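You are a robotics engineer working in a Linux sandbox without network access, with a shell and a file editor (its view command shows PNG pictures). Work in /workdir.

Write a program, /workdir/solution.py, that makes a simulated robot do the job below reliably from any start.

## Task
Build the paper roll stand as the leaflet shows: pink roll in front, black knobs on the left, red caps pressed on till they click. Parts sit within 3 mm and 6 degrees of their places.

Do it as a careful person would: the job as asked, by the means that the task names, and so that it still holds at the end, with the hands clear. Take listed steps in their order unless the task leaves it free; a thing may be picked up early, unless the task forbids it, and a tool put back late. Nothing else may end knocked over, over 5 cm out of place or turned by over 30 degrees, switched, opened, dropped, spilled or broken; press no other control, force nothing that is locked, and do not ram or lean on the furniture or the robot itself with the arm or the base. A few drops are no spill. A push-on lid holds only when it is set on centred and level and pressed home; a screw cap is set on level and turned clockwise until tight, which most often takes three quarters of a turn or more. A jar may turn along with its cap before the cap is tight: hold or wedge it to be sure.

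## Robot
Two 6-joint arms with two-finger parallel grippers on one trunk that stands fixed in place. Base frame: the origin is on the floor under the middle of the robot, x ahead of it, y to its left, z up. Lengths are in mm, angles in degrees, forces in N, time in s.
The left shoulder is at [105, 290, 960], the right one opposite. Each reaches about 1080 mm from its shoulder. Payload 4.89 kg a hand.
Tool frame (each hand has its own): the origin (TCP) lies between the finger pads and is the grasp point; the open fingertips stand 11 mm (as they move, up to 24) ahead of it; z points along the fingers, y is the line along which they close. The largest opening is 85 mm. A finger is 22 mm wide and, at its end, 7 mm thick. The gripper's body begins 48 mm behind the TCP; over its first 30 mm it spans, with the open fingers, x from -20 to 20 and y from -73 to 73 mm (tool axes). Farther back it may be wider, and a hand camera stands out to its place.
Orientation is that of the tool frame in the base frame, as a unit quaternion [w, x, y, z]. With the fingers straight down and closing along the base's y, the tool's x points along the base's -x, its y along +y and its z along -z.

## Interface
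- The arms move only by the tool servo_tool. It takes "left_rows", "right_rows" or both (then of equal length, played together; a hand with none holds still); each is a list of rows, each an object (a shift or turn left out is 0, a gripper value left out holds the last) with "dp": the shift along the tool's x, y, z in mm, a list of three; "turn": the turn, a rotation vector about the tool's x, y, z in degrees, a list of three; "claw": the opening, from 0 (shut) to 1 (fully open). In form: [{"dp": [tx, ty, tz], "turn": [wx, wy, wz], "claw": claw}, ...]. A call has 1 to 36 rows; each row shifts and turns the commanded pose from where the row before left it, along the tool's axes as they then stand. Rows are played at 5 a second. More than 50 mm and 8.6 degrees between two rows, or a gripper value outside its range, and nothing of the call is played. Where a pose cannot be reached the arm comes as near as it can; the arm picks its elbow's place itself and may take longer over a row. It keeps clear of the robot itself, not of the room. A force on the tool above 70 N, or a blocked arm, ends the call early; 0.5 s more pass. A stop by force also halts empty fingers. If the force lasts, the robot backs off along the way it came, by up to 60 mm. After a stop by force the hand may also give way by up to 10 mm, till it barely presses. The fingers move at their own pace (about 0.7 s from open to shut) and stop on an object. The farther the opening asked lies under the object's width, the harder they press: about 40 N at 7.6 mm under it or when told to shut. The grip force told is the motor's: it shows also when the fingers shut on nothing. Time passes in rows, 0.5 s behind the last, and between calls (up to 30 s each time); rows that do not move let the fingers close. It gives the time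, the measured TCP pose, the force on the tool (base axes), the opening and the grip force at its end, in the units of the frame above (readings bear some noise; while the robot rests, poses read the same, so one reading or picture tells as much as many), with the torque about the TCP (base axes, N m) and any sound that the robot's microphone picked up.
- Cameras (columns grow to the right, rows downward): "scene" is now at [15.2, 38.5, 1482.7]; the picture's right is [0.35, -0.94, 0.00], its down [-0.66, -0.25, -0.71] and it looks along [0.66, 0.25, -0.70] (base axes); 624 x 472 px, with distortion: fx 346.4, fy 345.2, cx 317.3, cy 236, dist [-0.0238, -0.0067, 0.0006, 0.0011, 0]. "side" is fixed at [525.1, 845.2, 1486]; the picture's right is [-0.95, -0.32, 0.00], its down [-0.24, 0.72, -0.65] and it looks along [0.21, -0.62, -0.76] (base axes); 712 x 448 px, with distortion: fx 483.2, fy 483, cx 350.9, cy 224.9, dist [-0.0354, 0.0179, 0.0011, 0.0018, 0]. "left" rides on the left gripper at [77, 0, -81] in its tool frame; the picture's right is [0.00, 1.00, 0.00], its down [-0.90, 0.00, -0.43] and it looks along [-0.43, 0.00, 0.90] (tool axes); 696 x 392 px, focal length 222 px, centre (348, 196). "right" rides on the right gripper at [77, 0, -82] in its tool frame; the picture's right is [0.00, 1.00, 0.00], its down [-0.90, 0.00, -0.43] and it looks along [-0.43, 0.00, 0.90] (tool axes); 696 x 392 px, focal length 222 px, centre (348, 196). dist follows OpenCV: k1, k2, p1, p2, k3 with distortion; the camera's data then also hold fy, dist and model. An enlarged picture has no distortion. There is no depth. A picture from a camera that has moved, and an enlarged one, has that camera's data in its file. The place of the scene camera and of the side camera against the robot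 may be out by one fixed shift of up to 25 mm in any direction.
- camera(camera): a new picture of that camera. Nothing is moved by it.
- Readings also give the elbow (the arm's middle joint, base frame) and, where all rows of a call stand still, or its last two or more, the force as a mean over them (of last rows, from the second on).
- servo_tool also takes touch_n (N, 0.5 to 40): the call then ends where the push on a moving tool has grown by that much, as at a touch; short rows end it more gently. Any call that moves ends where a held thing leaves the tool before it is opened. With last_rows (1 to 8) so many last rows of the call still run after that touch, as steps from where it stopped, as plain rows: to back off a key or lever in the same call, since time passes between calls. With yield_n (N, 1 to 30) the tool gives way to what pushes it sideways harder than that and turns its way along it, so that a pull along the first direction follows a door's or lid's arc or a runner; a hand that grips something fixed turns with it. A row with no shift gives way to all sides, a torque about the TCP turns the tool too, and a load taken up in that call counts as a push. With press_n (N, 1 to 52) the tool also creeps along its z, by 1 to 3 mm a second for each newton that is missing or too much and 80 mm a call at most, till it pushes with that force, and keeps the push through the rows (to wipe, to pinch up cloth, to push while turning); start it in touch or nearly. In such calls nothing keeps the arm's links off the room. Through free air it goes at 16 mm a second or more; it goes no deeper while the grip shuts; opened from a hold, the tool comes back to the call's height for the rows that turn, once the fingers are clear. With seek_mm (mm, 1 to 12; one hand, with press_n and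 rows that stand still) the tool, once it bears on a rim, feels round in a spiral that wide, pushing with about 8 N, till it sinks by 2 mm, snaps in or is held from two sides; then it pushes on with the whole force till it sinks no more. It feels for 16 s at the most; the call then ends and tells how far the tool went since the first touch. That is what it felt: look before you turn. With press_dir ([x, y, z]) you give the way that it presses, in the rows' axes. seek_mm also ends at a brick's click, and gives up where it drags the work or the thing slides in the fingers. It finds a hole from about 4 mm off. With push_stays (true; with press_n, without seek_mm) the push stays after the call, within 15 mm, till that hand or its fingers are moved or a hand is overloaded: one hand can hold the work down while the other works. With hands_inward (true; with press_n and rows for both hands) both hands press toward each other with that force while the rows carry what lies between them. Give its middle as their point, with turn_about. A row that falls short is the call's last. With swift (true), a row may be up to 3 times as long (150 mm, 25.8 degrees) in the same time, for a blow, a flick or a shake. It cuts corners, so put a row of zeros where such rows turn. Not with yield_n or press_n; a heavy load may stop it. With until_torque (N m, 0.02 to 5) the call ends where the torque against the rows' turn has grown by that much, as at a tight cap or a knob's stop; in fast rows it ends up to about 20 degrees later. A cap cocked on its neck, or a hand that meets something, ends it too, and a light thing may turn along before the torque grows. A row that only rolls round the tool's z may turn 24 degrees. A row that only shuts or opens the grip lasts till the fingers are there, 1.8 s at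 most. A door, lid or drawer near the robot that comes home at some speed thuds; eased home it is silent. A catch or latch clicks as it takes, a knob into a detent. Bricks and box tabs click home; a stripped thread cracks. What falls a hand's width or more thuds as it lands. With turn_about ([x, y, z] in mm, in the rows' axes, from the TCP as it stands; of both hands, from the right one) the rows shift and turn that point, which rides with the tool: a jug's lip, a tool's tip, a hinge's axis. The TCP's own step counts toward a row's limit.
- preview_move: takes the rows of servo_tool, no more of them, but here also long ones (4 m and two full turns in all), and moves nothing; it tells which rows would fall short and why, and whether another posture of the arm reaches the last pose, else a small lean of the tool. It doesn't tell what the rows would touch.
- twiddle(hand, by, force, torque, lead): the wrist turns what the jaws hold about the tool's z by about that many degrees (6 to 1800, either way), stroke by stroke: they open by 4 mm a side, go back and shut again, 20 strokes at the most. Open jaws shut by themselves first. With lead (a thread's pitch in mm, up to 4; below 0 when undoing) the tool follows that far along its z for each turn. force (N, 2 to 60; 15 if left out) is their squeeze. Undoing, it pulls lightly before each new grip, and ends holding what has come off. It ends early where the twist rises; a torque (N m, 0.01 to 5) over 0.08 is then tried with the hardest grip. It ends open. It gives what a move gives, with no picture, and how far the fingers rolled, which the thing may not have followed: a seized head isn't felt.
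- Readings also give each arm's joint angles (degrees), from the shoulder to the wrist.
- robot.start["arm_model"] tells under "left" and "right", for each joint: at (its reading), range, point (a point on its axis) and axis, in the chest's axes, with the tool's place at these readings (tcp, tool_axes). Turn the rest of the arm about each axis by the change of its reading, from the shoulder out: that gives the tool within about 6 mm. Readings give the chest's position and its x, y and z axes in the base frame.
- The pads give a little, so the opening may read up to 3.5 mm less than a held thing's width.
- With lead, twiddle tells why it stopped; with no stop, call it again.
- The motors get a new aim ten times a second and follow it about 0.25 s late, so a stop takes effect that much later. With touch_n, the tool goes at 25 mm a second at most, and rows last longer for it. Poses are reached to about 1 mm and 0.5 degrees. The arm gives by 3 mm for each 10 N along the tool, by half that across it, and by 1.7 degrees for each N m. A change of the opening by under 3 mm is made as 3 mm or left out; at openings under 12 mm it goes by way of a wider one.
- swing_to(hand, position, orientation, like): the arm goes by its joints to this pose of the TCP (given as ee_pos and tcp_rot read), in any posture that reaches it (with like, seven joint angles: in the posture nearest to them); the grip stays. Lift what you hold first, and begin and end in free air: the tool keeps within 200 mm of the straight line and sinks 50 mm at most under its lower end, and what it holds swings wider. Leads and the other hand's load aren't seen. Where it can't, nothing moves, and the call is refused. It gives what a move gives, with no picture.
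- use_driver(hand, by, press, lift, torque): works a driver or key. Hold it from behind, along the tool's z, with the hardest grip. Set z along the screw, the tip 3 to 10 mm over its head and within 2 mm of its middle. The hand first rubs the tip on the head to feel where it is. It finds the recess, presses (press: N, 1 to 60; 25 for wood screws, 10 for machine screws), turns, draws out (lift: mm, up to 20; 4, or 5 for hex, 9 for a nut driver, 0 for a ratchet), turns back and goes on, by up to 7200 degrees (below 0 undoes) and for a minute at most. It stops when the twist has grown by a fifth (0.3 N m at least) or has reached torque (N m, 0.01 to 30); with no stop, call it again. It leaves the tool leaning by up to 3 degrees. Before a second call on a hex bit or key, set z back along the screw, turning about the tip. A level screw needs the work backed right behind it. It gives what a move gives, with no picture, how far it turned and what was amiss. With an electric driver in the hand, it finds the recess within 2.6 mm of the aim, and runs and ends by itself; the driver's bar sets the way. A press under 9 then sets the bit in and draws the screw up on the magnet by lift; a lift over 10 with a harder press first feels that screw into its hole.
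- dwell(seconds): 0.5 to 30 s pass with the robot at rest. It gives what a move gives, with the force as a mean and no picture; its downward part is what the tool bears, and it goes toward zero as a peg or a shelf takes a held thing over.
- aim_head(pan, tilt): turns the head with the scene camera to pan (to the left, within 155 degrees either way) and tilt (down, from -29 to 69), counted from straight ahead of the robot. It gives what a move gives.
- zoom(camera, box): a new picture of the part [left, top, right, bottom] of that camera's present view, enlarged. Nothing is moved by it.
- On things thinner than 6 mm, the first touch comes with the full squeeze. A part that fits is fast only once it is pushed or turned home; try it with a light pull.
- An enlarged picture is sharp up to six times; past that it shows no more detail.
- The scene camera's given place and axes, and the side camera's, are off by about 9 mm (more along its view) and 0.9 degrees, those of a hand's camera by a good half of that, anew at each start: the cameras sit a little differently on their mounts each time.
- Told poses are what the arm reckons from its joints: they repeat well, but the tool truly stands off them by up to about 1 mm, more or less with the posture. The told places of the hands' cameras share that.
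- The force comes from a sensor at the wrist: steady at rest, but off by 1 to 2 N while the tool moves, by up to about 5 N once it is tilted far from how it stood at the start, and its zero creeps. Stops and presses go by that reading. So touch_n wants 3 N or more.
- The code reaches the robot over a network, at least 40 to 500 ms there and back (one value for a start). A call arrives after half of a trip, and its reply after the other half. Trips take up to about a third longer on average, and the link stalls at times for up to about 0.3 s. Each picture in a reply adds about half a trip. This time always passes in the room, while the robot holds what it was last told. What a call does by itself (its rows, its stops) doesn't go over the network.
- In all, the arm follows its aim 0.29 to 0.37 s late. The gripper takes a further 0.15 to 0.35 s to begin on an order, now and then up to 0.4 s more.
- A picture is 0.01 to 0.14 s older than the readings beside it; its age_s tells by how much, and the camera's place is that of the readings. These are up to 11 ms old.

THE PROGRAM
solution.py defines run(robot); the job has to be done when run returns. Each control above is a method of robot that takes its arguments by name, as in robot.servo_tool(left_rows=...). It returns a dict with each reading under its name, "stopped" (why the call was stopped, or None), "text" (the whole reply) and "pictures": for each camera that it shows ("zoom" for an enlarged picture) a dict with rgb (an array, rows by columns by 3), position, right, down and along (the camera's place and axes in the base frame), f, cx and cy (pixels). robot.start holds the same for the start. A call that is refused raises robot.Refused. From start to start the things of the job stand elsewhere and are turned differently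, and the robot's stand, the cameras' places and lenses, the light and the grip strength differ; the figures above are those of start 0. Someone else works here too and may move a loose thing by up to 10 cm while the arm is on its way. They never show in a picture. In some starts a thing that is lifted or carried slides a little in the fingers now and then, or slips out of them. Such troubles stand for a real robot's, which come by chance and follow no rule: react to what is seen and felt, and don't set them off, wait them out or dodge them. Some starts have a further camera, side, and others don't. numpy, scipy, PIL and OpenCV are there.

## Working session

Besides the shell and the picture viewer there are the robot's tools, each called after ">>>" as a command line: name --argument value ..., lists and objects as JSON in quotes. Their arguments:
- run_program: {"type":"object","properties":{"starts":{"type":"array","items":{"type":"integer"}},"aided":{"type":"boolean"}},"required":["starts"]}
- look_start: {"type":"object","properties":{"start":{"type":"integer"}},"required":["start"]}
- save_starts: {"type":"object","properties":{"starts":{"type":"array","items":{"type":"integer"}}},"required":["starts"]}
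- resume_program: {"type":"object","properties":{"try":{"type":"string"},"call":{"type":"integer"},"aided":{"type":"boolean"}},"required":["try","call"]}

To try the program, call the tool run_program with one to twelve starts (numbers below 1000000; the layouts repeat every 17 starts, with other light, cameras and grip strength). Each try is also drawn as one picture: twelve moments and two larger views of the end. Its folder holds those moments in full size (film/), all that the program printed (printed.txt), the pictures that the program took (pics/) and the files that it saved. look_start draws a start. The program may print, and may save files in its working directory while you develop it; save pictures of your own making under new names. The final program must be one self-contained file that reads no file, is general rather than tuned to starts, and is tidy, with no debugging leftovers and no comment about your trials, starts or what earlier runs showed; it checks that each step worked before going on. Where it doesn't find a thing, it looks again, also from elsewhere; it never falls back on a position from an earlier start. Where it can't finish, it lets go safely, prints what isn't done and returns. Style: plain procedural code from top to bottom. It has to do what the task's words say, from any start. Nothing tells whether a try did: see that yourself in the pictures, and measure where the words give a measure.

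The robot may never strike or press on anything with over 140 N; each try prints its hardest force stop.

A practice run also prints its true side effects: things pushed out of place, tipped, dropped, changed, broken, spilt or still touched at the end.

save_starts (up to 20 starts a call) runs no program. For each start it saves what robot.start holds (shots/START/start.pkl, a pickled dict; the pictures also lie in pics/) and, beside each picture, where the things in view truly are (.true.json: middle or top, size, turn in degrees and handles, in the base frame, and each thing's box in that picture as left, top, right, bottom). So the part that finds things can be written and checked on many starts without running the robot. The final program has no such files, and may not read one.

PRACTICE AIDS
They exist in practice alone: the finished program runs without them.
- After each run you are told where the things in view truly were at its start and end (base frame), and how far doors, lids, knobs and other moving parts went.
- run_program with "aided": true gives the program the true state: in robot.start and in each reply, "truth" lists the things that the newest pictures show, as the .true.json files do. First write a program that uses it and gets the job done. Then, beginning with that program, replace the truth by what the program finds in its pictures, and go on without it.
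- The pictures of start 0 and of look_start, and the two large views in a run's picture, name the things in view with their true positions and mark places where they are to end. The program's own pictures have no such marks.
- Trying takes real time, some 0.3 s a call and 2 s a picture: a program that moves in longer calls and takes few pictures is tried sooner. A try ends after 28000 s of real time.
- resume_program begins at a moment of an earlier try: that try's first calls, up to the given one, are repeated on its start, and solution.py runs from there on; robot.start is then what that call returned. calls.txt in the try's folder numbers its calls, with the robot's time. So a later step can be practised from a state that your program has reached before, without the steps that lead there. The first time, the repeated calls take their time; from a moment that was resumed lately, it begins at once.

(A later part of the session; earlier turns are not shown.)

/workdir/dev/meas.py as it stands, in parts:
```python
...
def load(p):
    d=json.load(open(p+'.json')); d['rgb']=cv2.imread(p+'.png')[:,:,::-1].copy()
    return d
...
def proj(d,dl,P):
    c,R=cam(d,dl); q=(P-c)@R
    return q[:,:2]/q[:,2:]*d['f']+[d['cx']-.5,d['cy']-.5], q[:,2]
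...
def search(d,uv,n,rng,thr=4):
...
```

View /workdir/pics/a.png

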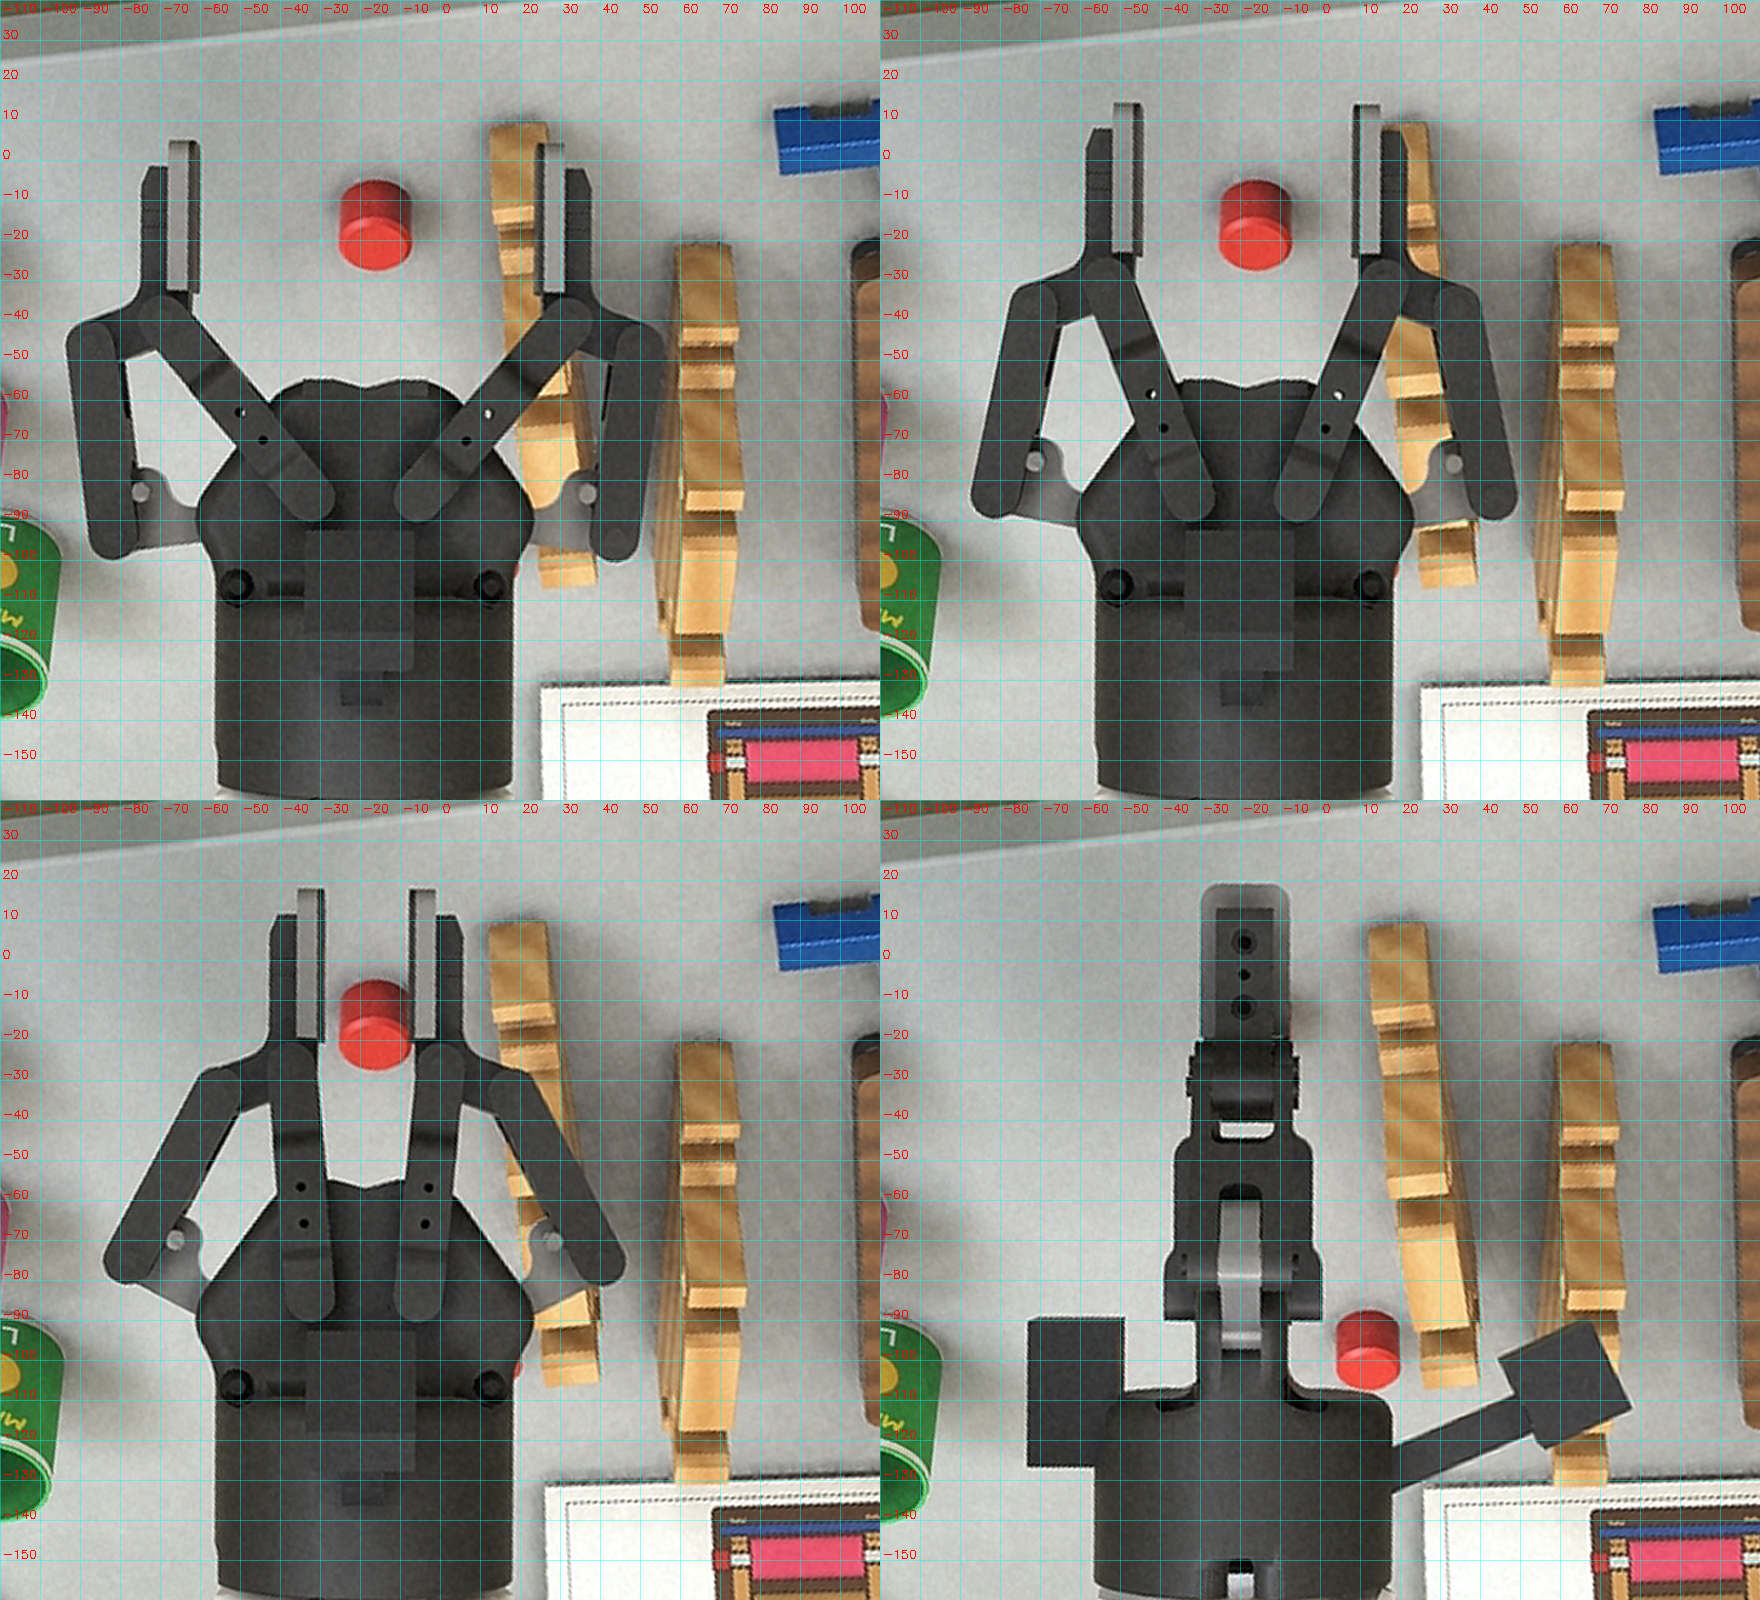

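```bash
cd /workdir/dev; cat > m6.py <<'E'
from meas import *
import pickle
np.set_printoptions(suppress=True,linewidth=200)
cals=pickle.load(open('cals.pkl','rb'))
M=np.array([[0,-.9028,-.4301],[1,0,0],[0,-.4301,.9028]])
D=[]
for s in (0,1,5,8):
  L=pickle.load(open(f'../runs/005_start{s}/cal.pkl','rb'))
  for hand in('left','right'):
    S,p=[(S,p) for h,S,p in L if h==hand][-1]
    p=dict(p,position=np.array([77,0,-81.]),right=M[:,0],down=M[:,1],along=M[:,2])
    D.append((p,cals[s,hand,'tcp'][:6],S[hand+'_gripper_width']))
def model(g,w):
    tip,t1,t2,ln,hx,rr=g;h=w/2;L=[]
    for s in(-1,1):
        L+=[((-hx,s*h,tip-30),(-hx,s*h,tip-6),20),((-6,s*h,tip),(6,s*h,tip),12),((hx,s*(h+t2),tip-35),(hx,s*(h+t2),tip-6),20),((hx,s*(h+t1),tip-35),(hx,s*(h+t1),tip-6),20),
            ((hx,s*(h+2),tip-ln),(hx,s*(h+6.5),tip-ln),8),((hx-rr,s*(h+1.5),tip-rr),(hx-rr,s*(h+6),tip-rr),8)]
    P=np.vstack([np.linspace(a,b,n) for a,b,n in L]);Dd=np.vstack([np.tile((np.array(b)-a)/np.linalg.norm(np.array(b)-a),(n,1)) for a,b,n in L])
    return P,Dd
g0=np.array([11,1.3,7.5,37.5,11,1.2])
dls=[d[1].copy() for d in D];g=g0.copy()
for it,rng in enumerate([12,9,6,4,3,2,2,2]):
    obs=[]
    for (p,_,w),dl in zip(D,dls):
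        P,T_=model(g,w);uv,z=proj(p,dl,P);u2,_=proj(p,dl,P+T_*.1);t=u2-uv;t/=np.linalg.norm(t,axis=1)[:,None];n=np.c_[-t[:,1],t[:,0]]
        off,ok=search(p,uv,n,rng);obs.append((uv+off[:,None]*n,n,ok))
    def res(x,split=False):
        r=[(((proj(p,x[6+6*k:12+6*k],model(x[:6],w)[0])[0]-q)*n).sum(1))[ok] for k,((p,_,w),(q,n,ok)) in enumerate(zip(D,obs))]
        if split:return r
        return np.concatenate(r+[(x[6+6*k:12+6*k]-D[k][1])*[.2,.2,.2,1,1,1] for k in range(8)]+[(x[:6]-g0)*(30 if it<3 else .3)])
    x=least_squares(res,np.r_[g,np.concatenate(dls)],loss='cauchy',f_scale=rng/3).x;g=x[:6];dls=x[6:].reshape(8,6)
print(g.round(2),[round(float(np.median(abs(r))),2) for r in res(x,True)])
ims=[]
for (p,d0,w),dl in zip(D,dls):
    print(dl.round(2),(dl-d0).round(2))
    im=cv2.resize((255*(p['rgb']/255)**.7).astype(np.uint8),None,fx=1.4,fy=1.4,interpolation=cv2.INTER_CUBIC)
    for u in proj(p,dl,model(g,w)[0])[0]: cv2.circle(im,tuple(np.round((u+.5)*1.4-.5).astype(int)),1,(255,0,0),-1)
    ims.append(im)
print((dls-np.array([d[1] for d in D])).mean(0).round(2))
cv2.imwrite('../pics/a.png',np.vstack([np.hstack(ims[:2]),np.hstack(ims[2:4])])[:,:,::-1])
E
python m6.py
```

```text
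[11.36  1.6   6.69 37.33 10.88  1.3 ] [0.06, 0.11, 0.11, 0.13, 0.14, 0.08, 0.08, 0.14]
[ -0.04  -0.23 -11.71   0.25   0.53   0.24] [-0.68 -0.05  0.95  0.17  0.1   0.02]
[-0.15  0.3  -0.34  0.16 -0.01  0.69] [-0.09  0.71 -0.24  0.02  0.05 -0.12]
[-1.64  3.12  6.15  0.06 -0.17  0.24] [ 0.14  1.08 -0.65  0.16  0.03 -0.18]
[ 4.04 -9.66 -0.67  0.22  0.2   0.01] [ 0.03 -0.12  1.04  0.05  0.03 -0.06]
[ 7.37  3.78  4.18 -0.3  -0.22 -0.17] [ 0.91  0.48  0.39  0.16 -0.2   0.16]
[ 4.01  3.4  -5.88 -0.05 -0.72 -0.26] [ 0.4   1.41 -3.35 -0.16 -0.1   0.07]
[-0.03  3.17  5.54 -0.16  0.24  0.21] [ 0.43 -0.15  0.58  0.09 -0.07 -0.06]
[ 0.51 -1.17 -2.78  0.35  0.29 -0.32] [ 0.01 -0.51  0.06 -0.18  0.02 -0.1 ]
[ 0.14  0.36 -0.15  0.04 -0.02 -0.03]
```

View /workdir/pics/a.png

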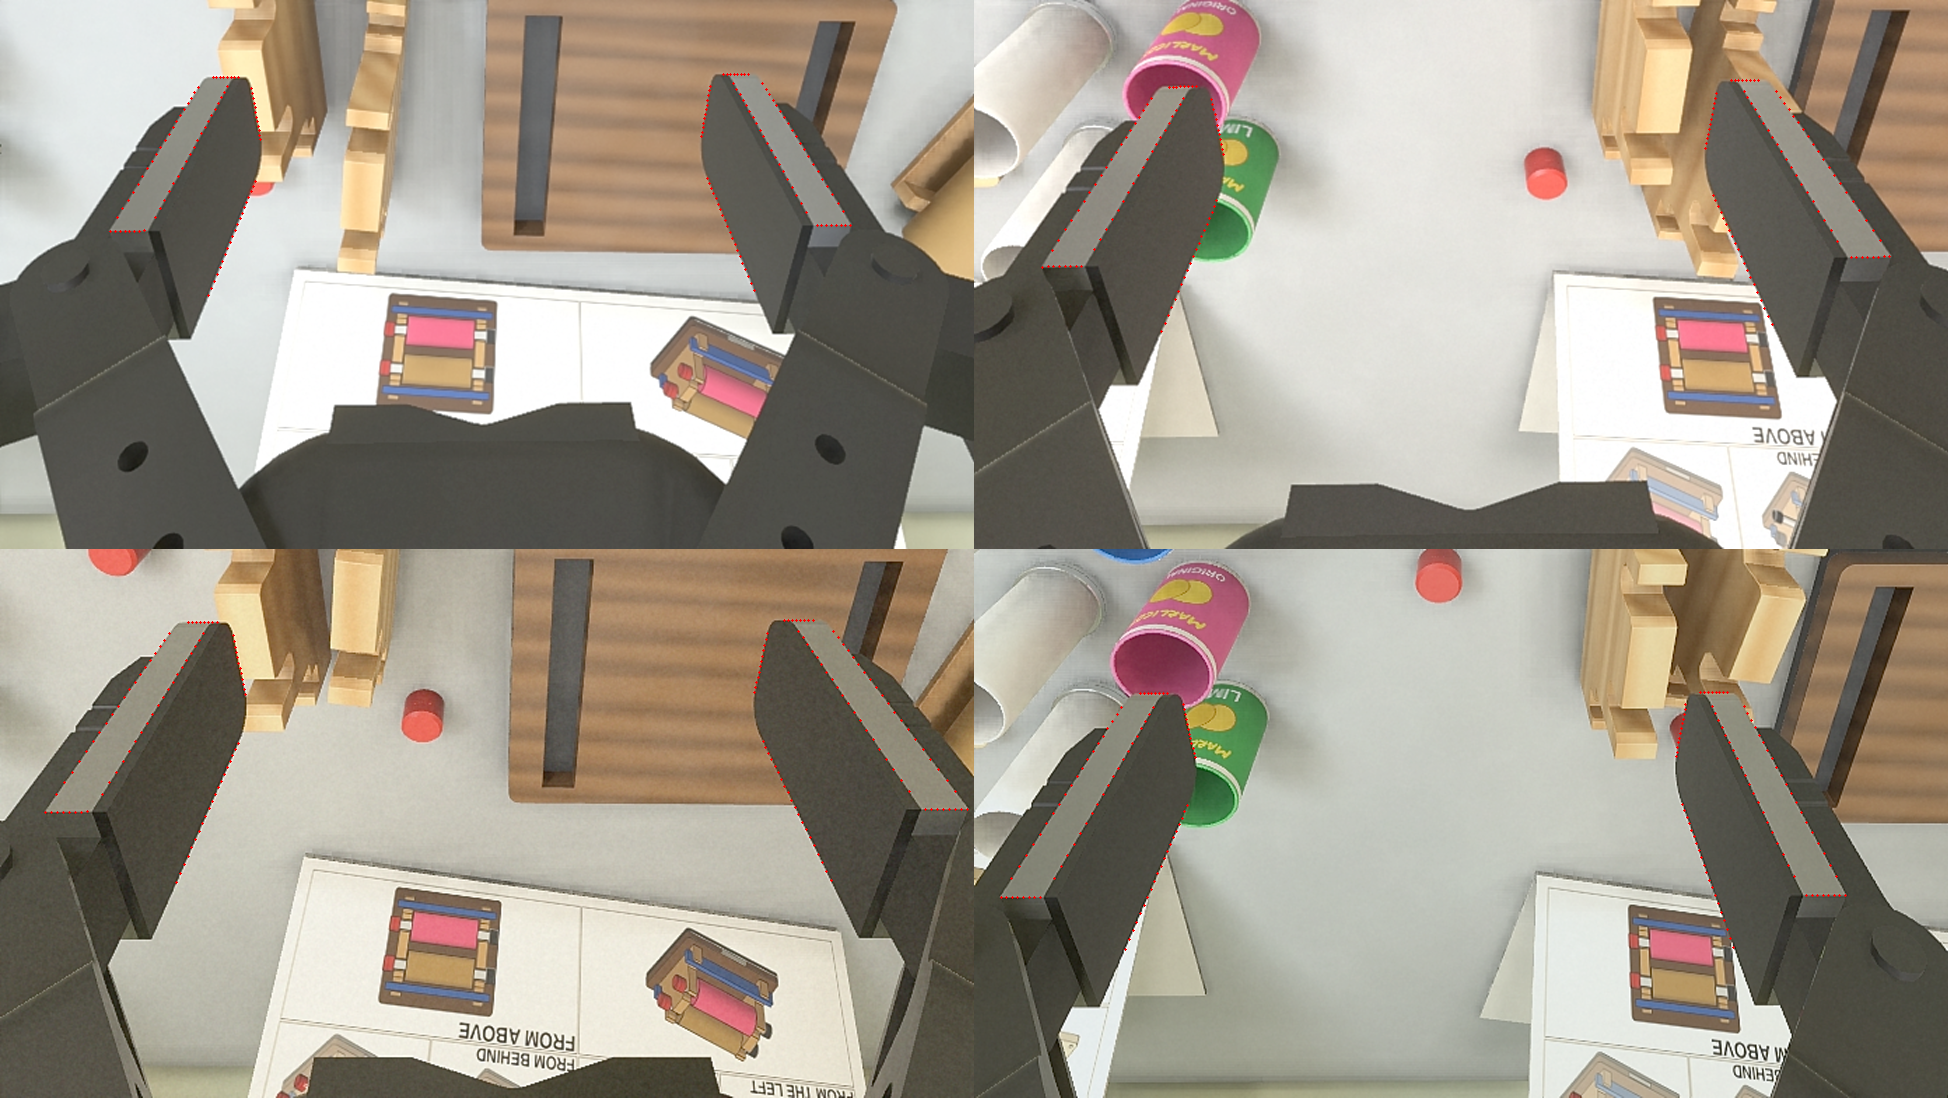

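```bash
cd /workdir; ls; ls dev runs; cat dev/lib0.py; cat dev/meas.py; cat dev/m6.py
```

```text
dev
pics
runs
shots
solution.py
start0
dev:
cals.pkl
lib0.py
m1.py
m2.py
m3.py
m4.py
m5.py
m6.py
meas.py
mont.py
x0.npy

runs:
002_start0
003_start0
004_start0
005_start0
005_start1
005_start5
005_start8
import numpy as np, pickle
from scipy.spatial.transform import Rotation as Rot
S={}
def upd(r):
    S.update({k:v for k,v in r.items() if k!='pictures'}); return r
def pose(h):
    q=S[h+'_tcp_rot']
    return np.array(S[h+'_ee_pos'],float), Rot.from_quat([q[1],q[2],q[3],q[0]]).as_matrix()
def unit(v):
    v=np.array(v,float); return v/np.linalg.norm(v)
def frame(z,y):
    z=unit(z); y=np.array(y,float); y=unit(y-z*(y@z)); return np.c_[np.cross(y,z),y,z]
def rows(p0,R0,p1,R1,step=45,ang=8,claw=None):
    w=Rot.from_matrix(R0.T@R1).as_rotvec()
    n=max(1,int(np.ceil(max(np.linalg.norm(p1-p0)/step,np.degrees(np.linalg.norm(w))/ang))))
    out=[];R=R0
    for i in range(n):
        r={'dp':(R.T@(p1-p0)/n).tolist(),'turn':np.degrees(w/n).tolist()}
        if claw is not None: r['claw']=claw
        out.append(r); R=R@Rot.from_rotvec(w/n).as_matrix()
    return out
def move(robot,h,p,R=None,step=45,claw=None,**kw):
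    p0,R0=pose(h)
    if R is None: R=R0
    rs=rows(p0,R0,np.array(p,float),R,step,claw=claw)
    for i in range(0,len(rs),36):
        r=upd(robot.servo_tool(**{h+'_rows':rs[i:i+36]},**kw))
    p1,R1=pose(h)
    print('move',h,np.round(p,1),'->',p1,'ang',round(np.degrees(Rot.from_matrix(R.T@R1).magnitude()),2),'F',r[h+'_force'],'w',r[h+'_gripper_width'],r['stopped'],'t',r['t'])
    return r
def zoom_at(robot,h,P,half):
    p,R=pose(h)
    c=p+R@np.array([77,0,-81.5]); ri=R@[0,1,0]; dn=R@[-.9029,0,-.4298]; al=R@[-.4298,0,.9029]
    d=np.array(P)-c
    u=348+222*(d@ri)/(d@al); v=196+222*(d@dn)/(d@al); s=222*half/(d@al)
    box=[max(0,u-s),max(0,v-s*392/696),min(696,u+s),min(392,v+s*392/696)]
    return robot.zoom(camera=h,box=[int(round(b)) for b in box])
import numpy as np, json, cv2
from scipy.spatial.transform import Rotation as Rot
from scipy.optimize import least_squares
from scipy.ndimage import map_coordinates, gaussian_filter
def load(p):
    d=json.load(open(p+'.json')); d['rgb']=cv2.imread(p+'.png')[:,:,::-1].copy()
    return d
def cam(d,dl):
    R=np.array([d['right'],d['down'],d['along']]).T
    return np.array(d['position'])+R@dl[:3], R@Rot.from_rotvec(np.radians(dl[3:6])).as_matrix()
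def proj(d,dl,P):
    c,R=cam(d,dl); q=(P-c)@R
    return q[:,:2]/q[:,2:]*d['f']+[d['cx']-.5,d['cy']-.5], q[:,2]
def back(d,dl,uv,p0,n):
    c,R=cam(d,dl); uv=np.atleast_2d(uv)
    r=np.c_[(uv-[d['cx']-.5,d['cy']-.5])/d['f'],np.ones(len(uv))]@R.T
    return c+r*(((p0-c)@n)/(r@n))[:,None]
def T(x,y,yaw,z=740):
    return np.array([x,y,z]),Rot.from_euler('z',yaw,degrees=True).as_matrix()
def search(d,uv,n,rng,thr=4):
    if 'g' not in d: d['g']=gaussian_filter(d['rgb'].astype(np.float32),(0.8,0.8,0))
    s=np.arange(-rng-1,rng+1.01,0.5)
    q=uv[:,None,:]+s[None,:,None]*n[:,None,:]
    pr=np.stack([map_coordinates(d['g'][:,:,k],[q[...,1],q[...,0]],order=1,mode='nearest') for k in range(3)],-1)
    g=np.linalg.norm(pr[:,2:]-pr[:,:-2],axis=-1); s=s[1:-1]
    k=np.clip(g.argmax(1),1,len(s)-2); i=np.arange(len(uv))
    a,b,c=g[i,k-1],g[i,k],g[i,k+1]
    off=s[k]+0.25*(a-c)/np.minimum(a-2*b+c,-1e-6)
    ok=(b>thr)&(b>=a)&(b>=c)&(uv[:,0]>3)&(uv[:,0]<692)&(uv[:,1]>3)&(uv[:,1]<388)
    return off,ok
def ortho(d,dl,p0,ex,ey,w,h,s):
    u,v=np.meshgrid((np.arange(int(2*w*s))+.5)/s-w,h-(np.arange(int(2*h*s))+.5)/s)
    P=p0+u[...,None]*ex+v[...,None]*ey
    uv,_=proj(d,dl,P.reshape(-1,3)); uv=uv.reshape(*u.shape,2).astype(np.float32)
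    return cv2.remap(d['rgb'],uv[...,0],uv[...,1],cv2.INTER_CUBIC)
from meas import *
import pickle
np.set_printoptions(suppress=True,linewidth=200)
cals=pickle.load(open('cals.pkl','rb'))
M=np.array([[0,-.9028,-.4301],[1,0,0],[0,-.4301,.9028]])
D=[]
for s in (0,1,5,8):
  L=pickle.load(open(f'../runs/005_start{s}/cal.pkl','rb'))
  for hand in('left','right'):
    S,p=[(S,p) for h,S,p in L if h==hand][-1]
    p=dict(p,position=np.array([77,0,-81.]),right=M[:,0],down=M[:,1],along=M[:,2])
    D.append((p,cals[s,hand,'tcp'][:6],S[hand+'_gripper_width']))
def model(g,w):
    tip,t1,t2,ln,hx,rr=g;h=w/2;L=[]
    for s in(-1,1):
        L+=[((-hx,s*h,tip-30),(-hx,s*h,tip-6),20),((-6,s*h,tip),(6,s*h,tip),12),((hx,s*(h+t2),tip-35),(hx,s*(h+t2),tip-6),20),((hx,s*(h+t1),tip-35),(hx,s*(h+t1),tip-6),20),
            ((hx,s*(h+2),tip-ln),(hx,s*(h+6.5),tip-ln),8),((hx-rr,s*(h+1.5),tip-rr),(hx-rr,s*(h+6),tip-rr),8)]
    P=np.vstack([np.linspace(a,b,n) for a,b,n in L]);Dd=np.vstack([np.tile((np.array(b)-a)/np.linalg.norm(np.array(b)-a),(n,1)) for a,b,n in L])
    return P,Dd
g0=np.array([11,1.3,7.5,37.5,11,1.2])
dls=[d[1].copy() for d in D];g=g0.copy()
for it,rng in enumerate([12,9,6,4,3,2,2,2]):
    obs=[]
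    for (p,_,w),dl in zip(D,dls):
        P,T_=model(g,w);uv,z=proj(p,dl,P);u2,_=proj(p,dl,P+T_*.1);t=u2-uv;t/=np.linalg.norm(t,axis=1)[:,None];n=np.c_[-t[:,1],t[:,0]]
        off,ok=search(p,uv,n,rng);obs.append((uv+off[:,None]*n,n,ok))
    def res(x,split=False):
        r=[(((proj(p,x[6+6*k:12+6*k],model(x[:6],w)[0])[0]-q)*n).sum(1))[ok] for k,((p,_,w),(q,n,ok)) in enumerate(zip(D,obs))]
        if split:return r
        return np.concatenate(r+[(x[6+6*k:12+6*k]-D[k][1])*[.2,.2,.2,1,1,1] for k in range(8)]+[(x[:6]-g0)*(30 if it<3 else .3)])
    x=least_squares(res,np.r_[g,np.concatenate(dls)],loss='cauchy',f_scale=rng/3).x;g=x[:6];dls=x[6:].reshape(8,6)
print(g.round(2),[round(float(np.median(abs(r))),2) for r in res(x,True)])
ims=[]
for (p,d0,w),dl in zip(D,dls):
    print(dl.round(2),(dl-d0).round(2))
    im=cv2.resize((255*(p['rgb']/255)**.7).astype(np.uint8),None,fx=1.4,fy=1.4,interpolation=cv2.INTER_CUBIC)
    for u in proj(p,dl,model(g,w)[0])[0]: cv2.circle(im,tuple(np.round((u+.5)*1.4-.5).astype(int)),1,(255,0,0),-1)
    ims.append(im)
print((dls-np.array([d[1] for d in D])).mean(0).round(2))
cv2.imwrite('../pics/a.png',np.vstack([np.hstack(ims[:2]),np.hstack(ims[2:4])])[:,:,::-1])
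```

View /workdir/start0/pics/000_scene.png

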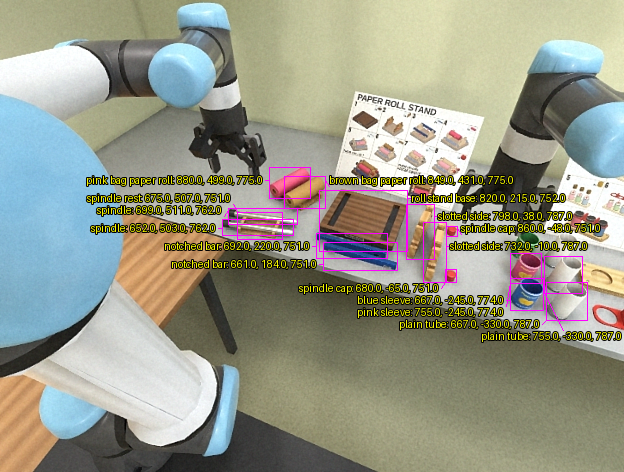

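View /workdir/start0/pics/000_side.png

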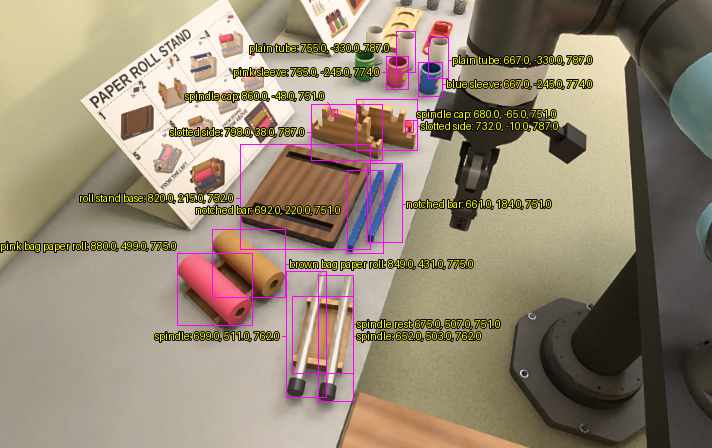

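```bash
cd /workdir; ls pics; python - <<'E'
import json,glob,pickle,numpy as np
for s in range(17):
    T={}
    for f in sorted(glob.glob(f'shots/{s}/pics/000_*.true.json')):
        d=json.load(open(f))
        L=d if isinstance(d,list) else d.get('things',d)
        for t in L: T[(t['name'],tuple(t['centre']))]=t
    st=pickle.load(open(f'shots/{s}/start.pkl','rb'))
    print(s,'cams',list(st['pictures']),'L',st['left_ee_pos'],'R',st['right_ee_pos'],'head',st.get('head pan, tilt'))
    ab={'roll stand base':'B','slotted side':'S','notched bar':'N','pink bag paper roll':'P','brown bag paper roll':'Br','spindle':'Sp','spindle cap':'C','spindle rest':'rest','roll cradle':'crad','paper roll stand leaflet':'leaf'}
    print('   ',' '.join(f"{ab[n]}({c[0]:.0f},{c[1]:.0f},{t['yaw']:.0f})" for (n,c),t in sorted(T.items()) if n in ab))
E
```

```text
a.png
b.png
c.png
leaf.png
scenes0.png
scenes1.png
scenes2.png
0 cams ['scene', 'right', 'left', 'side'] L [511.4, 435.2, 1072.8] R [555.3, -74.8, 1055.9] head [20.8, 44.8]
    Br(849,431,-114) N(661,184,-91) N(692,220,-90) P(880,499,-114) B(820,215,-91) S(732,-10,-90) S(798,38,-98) Sp(652,503,9) Sp(699,511,-170) C(680,-65,-75) C(860,-48,64) rest(675,507,10)
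1 cams ['scene', 'right', 'left', 'side'] L [557.8, 437.4, 1041.4] R [474.0, 23.7, 1083.3] head [19.4, 45.5]
    Br(839,410,-105) N(650,198,-87) N(692,220,-90) P(859,483,-105) crad(849,447,-105) B(821,225,-91) S(716,40,-98) S(732,-10,-90) Sp(660,500,4) Sp(708,504,-175) C(734,-107,2) C(857,55,162) rest(684,502,4)
2 cams ['scene', 'right', 'left', 'side'] L [557.5, 363.5, 1091.7] R [560.2, -26.3, 1004.6] head [15.7, 42.2]
    Br(893,434,-97) N(681,123,-91) N(735,189,-97) P(901,509,-97) B(911,188,0) S(782,-10,-90) S(832,26,-90) Sp(735,453,-1) Sp(783,452,180) C(712,-85,149) C(872,-76,67) rest(759,453,-1)
3 cams ['scene', 'right', 'left', 'side'] L [482.6, 401.1, 1044.7] R [559.4, -32.3, 1083.0] head [12.4, 43.8]
    Br(844,438,-79) N(650,230,-96) N(720,244,-92) P(829,511,-79) B(876,223,-85) S(716,59,-89) S(809,-5,-77) Sp(653,483,-4) Sp(701,480,177) C(699,-124,-84) C(838,-107,-124) rest(677,482,-3)
4 cams ['scene', 'right', 'left', 'side'] L [480.0, 369.9, 1029.8] R [557.1, -64.1, 1050.9] head [17.0, 43.7]
    Br(960,412,-86) N(702,143,-96) N(761,180,-96) P(955,487,-86) B(908,227,-85) S(859,-8,-84) S(881,68,-96) Sp(713,489,8) Sp(760,496,-171) C(692,-76,-90) C(866,-107,-57) rest(737,492,8)
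5 cams ['scene', 'right', 'left', 'side'] L [509.6, 470.0, 1040.7] R [560.6, -13.0, 1058.5] head [13.7, 43.9]
    Br(837,423,-101) N(625,230,-88) N(692,248,-91) P(851,496,-101) crad(844,460,-101) B(843,213,-83) S(709,38,-91) S(749,-24,-89) Sp(662,492,7) Sp(710,499,-172) C(690,-74,104) C(874,-49,24) rest(686,496,8)
6 cams ['scene', 'right', 'left', 'side'] L [483.4, 479.6, 1048.1] R [553.8, -85.5, 1088.9] head [16.1, 43.6]
    Br(865,448,-106) N(644,166,-97) N(710,194,-82) P(885,520,-106) B(871,228,-88) S(777,61,-90) S(800,21,-89) Sp(671,481,3) Sp(719,484,-176) C(717,-121,-125) C(822,-79,-166) rest(695,482,4)
7 cams ['scene', 'right', 'left', 'side'] L [454.9, 421.9, 1052.6] R [560.5, -10.7, 1026.4] head [19.1, 45.0]
    Br(919,426,-104) N(654,245,-94) N(699,225,-94) P(937,499,-104) B(876,218,-98) S(747,-26,-88) S(764,53,-95) Sp(687,492,13) Sp(734,503,-166) C(690,-102,-75) C(890,16,-102) rest(711,498,13)
8 cams ['scene', 'right', 'left', 'side'] L [546.9, 581.8, 1012.1] R [556.1, -70.8, 1033.7] head [15.3, 38.9]
    Br(828,418,-120) N(636,196,-92) N(679,231,-87) P(866,483,-120) B(824,207,-85) S(722,-12,-89) S(744,38,-96) Sp(644,473,-5) Sp(692,469,176) C(677,-106,84) C(885,-19,-10) rest(668,471,-4)
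9 cams ['scene', 'right', 'left', 'side'] L [560.1, -16.4, 1073.0] R [427.4, -481.1, 1048.8] head [-27.9, 45.2]
    Br(894,-400,-123) N(626,-353,-141) N(648,-252,-127) P(935,-337,-123) B(699,-476,-134) S(548,-645,-152) S(555,-552,-138) Sp(848,-153,-38) Sp(886,-183,143) C(367,-630,12) C(483,-713,-29)
10 cams ['scene', 'right', 'left', 'side'] L [492.2, 353.2, 1031.4] R [560.2, -7.3, 1084.8] head [14.0, 41.6]
    Br(906,451,-91) N(692,170,-88) N(749,267,-95) P(908,526,-91) B(903,218,-98) S(788,-11,-91) S(849,53,-82) Sp(742,511,4) Sp(790,515,-175) C(797,-122,-68) C(932,-58,-161) rest(766,513,4)
11 cams ['scene', 'right', 'left', 'side'] L [558.9, -37.0, 1019.4] R [365.6, -469.9, 1065.3] head [-28.9, 43.5]
    Br(909,-422,-142) N(544,-431,-127) N(652,-415,-142) P(968,-376,-142) B(763,-521,-45) S(511,-595,-135) S(590,-590,-148) Sp(806,-206,-53) Sp(836,-245,128) C(477,-629,-135) C(510,-670,92) rest(821,-226,-53)
12 cams ['scene', 'right', 'left', 'side'] L [562.9, 457.8, 999.9] R [557.7, -55.8, 1046.9] head [14.8, 43.7]
    Br(873,389,-81) N(653,201,-91) N(698,227,-83) P(861,463,-81) crad(867,426,-81) B(863,204,-3) S(723,-18,-85) S(769,36,-85) Sp(686,493,0) Sp(734,493,-179) C(677,-86,-100) C(898,-40,-90) rest(710,493,0)
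13 cams ['scene', 'right', 'left', 'side'] L [569.1, 565.5, 1079.5] R [559.1, -37.2, 1037.8] head [16.1, 45.1]
    Br(867,397,-93) N(638,193,-82) N(716,228,-86) P(870,472,-93) B(867,220,-93) S(753,-1,-94) S(773,51,-84) Sp(689,478,-9) Sp(737,470,172) C(634,-87,-105) C(773,-73,26) rest(713,474,-9)
14 cams ['scene', 'right', 'left', 'side'] L [578.6, 387.3, 1017.2] R [552.3, -95.8, 1066.7] head [15.9, 43.3]
    Br(927,423,-63) N(697,188,-90) N(742,173,-94) P(893,490,-63) crad(910,457,-63) B(889,197,-88) S(796,35,-90) S(824,-13,-89) Sp(723,491,-2) Sp(771,489,179) C(700,-31,-113) C(885,-93,99) rest(747,490,-2)
15 cams ['scene', 'right', 'left', 'side'] L [501.9, 473.7, 1056.6] R [551.8, -96.8, 1037.6] head [16.1, 44.2]
    Br(825,403,-91) N(648,220,-91) N(692,220,-90) P(827,478,-91) B(821,201,-93) S(750,47,-94) S(755,-14,-90) Sp(665,462,-4) Sp(713,459,177) C(740,-82,-16) C(910,-44,-157) rest(689,461,-4)
16 cams ['scene', 'right', 'left', 'side'] L [557.6, -58.4, 1025.9] R [444.0, -537.1, 1077.0] head [-29.3, 42.6]
    Br(947,-407,-148) N(603,-457,-133) N(624,-335,-137) P(1011,-367,-148) B(748,-498,-133) S(525,-622,-134) S(612,-614,-128) Sp(871,-195,-29) Sp(913,-218,152) C(462,-725,-101) C(547,-754,-139)
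```

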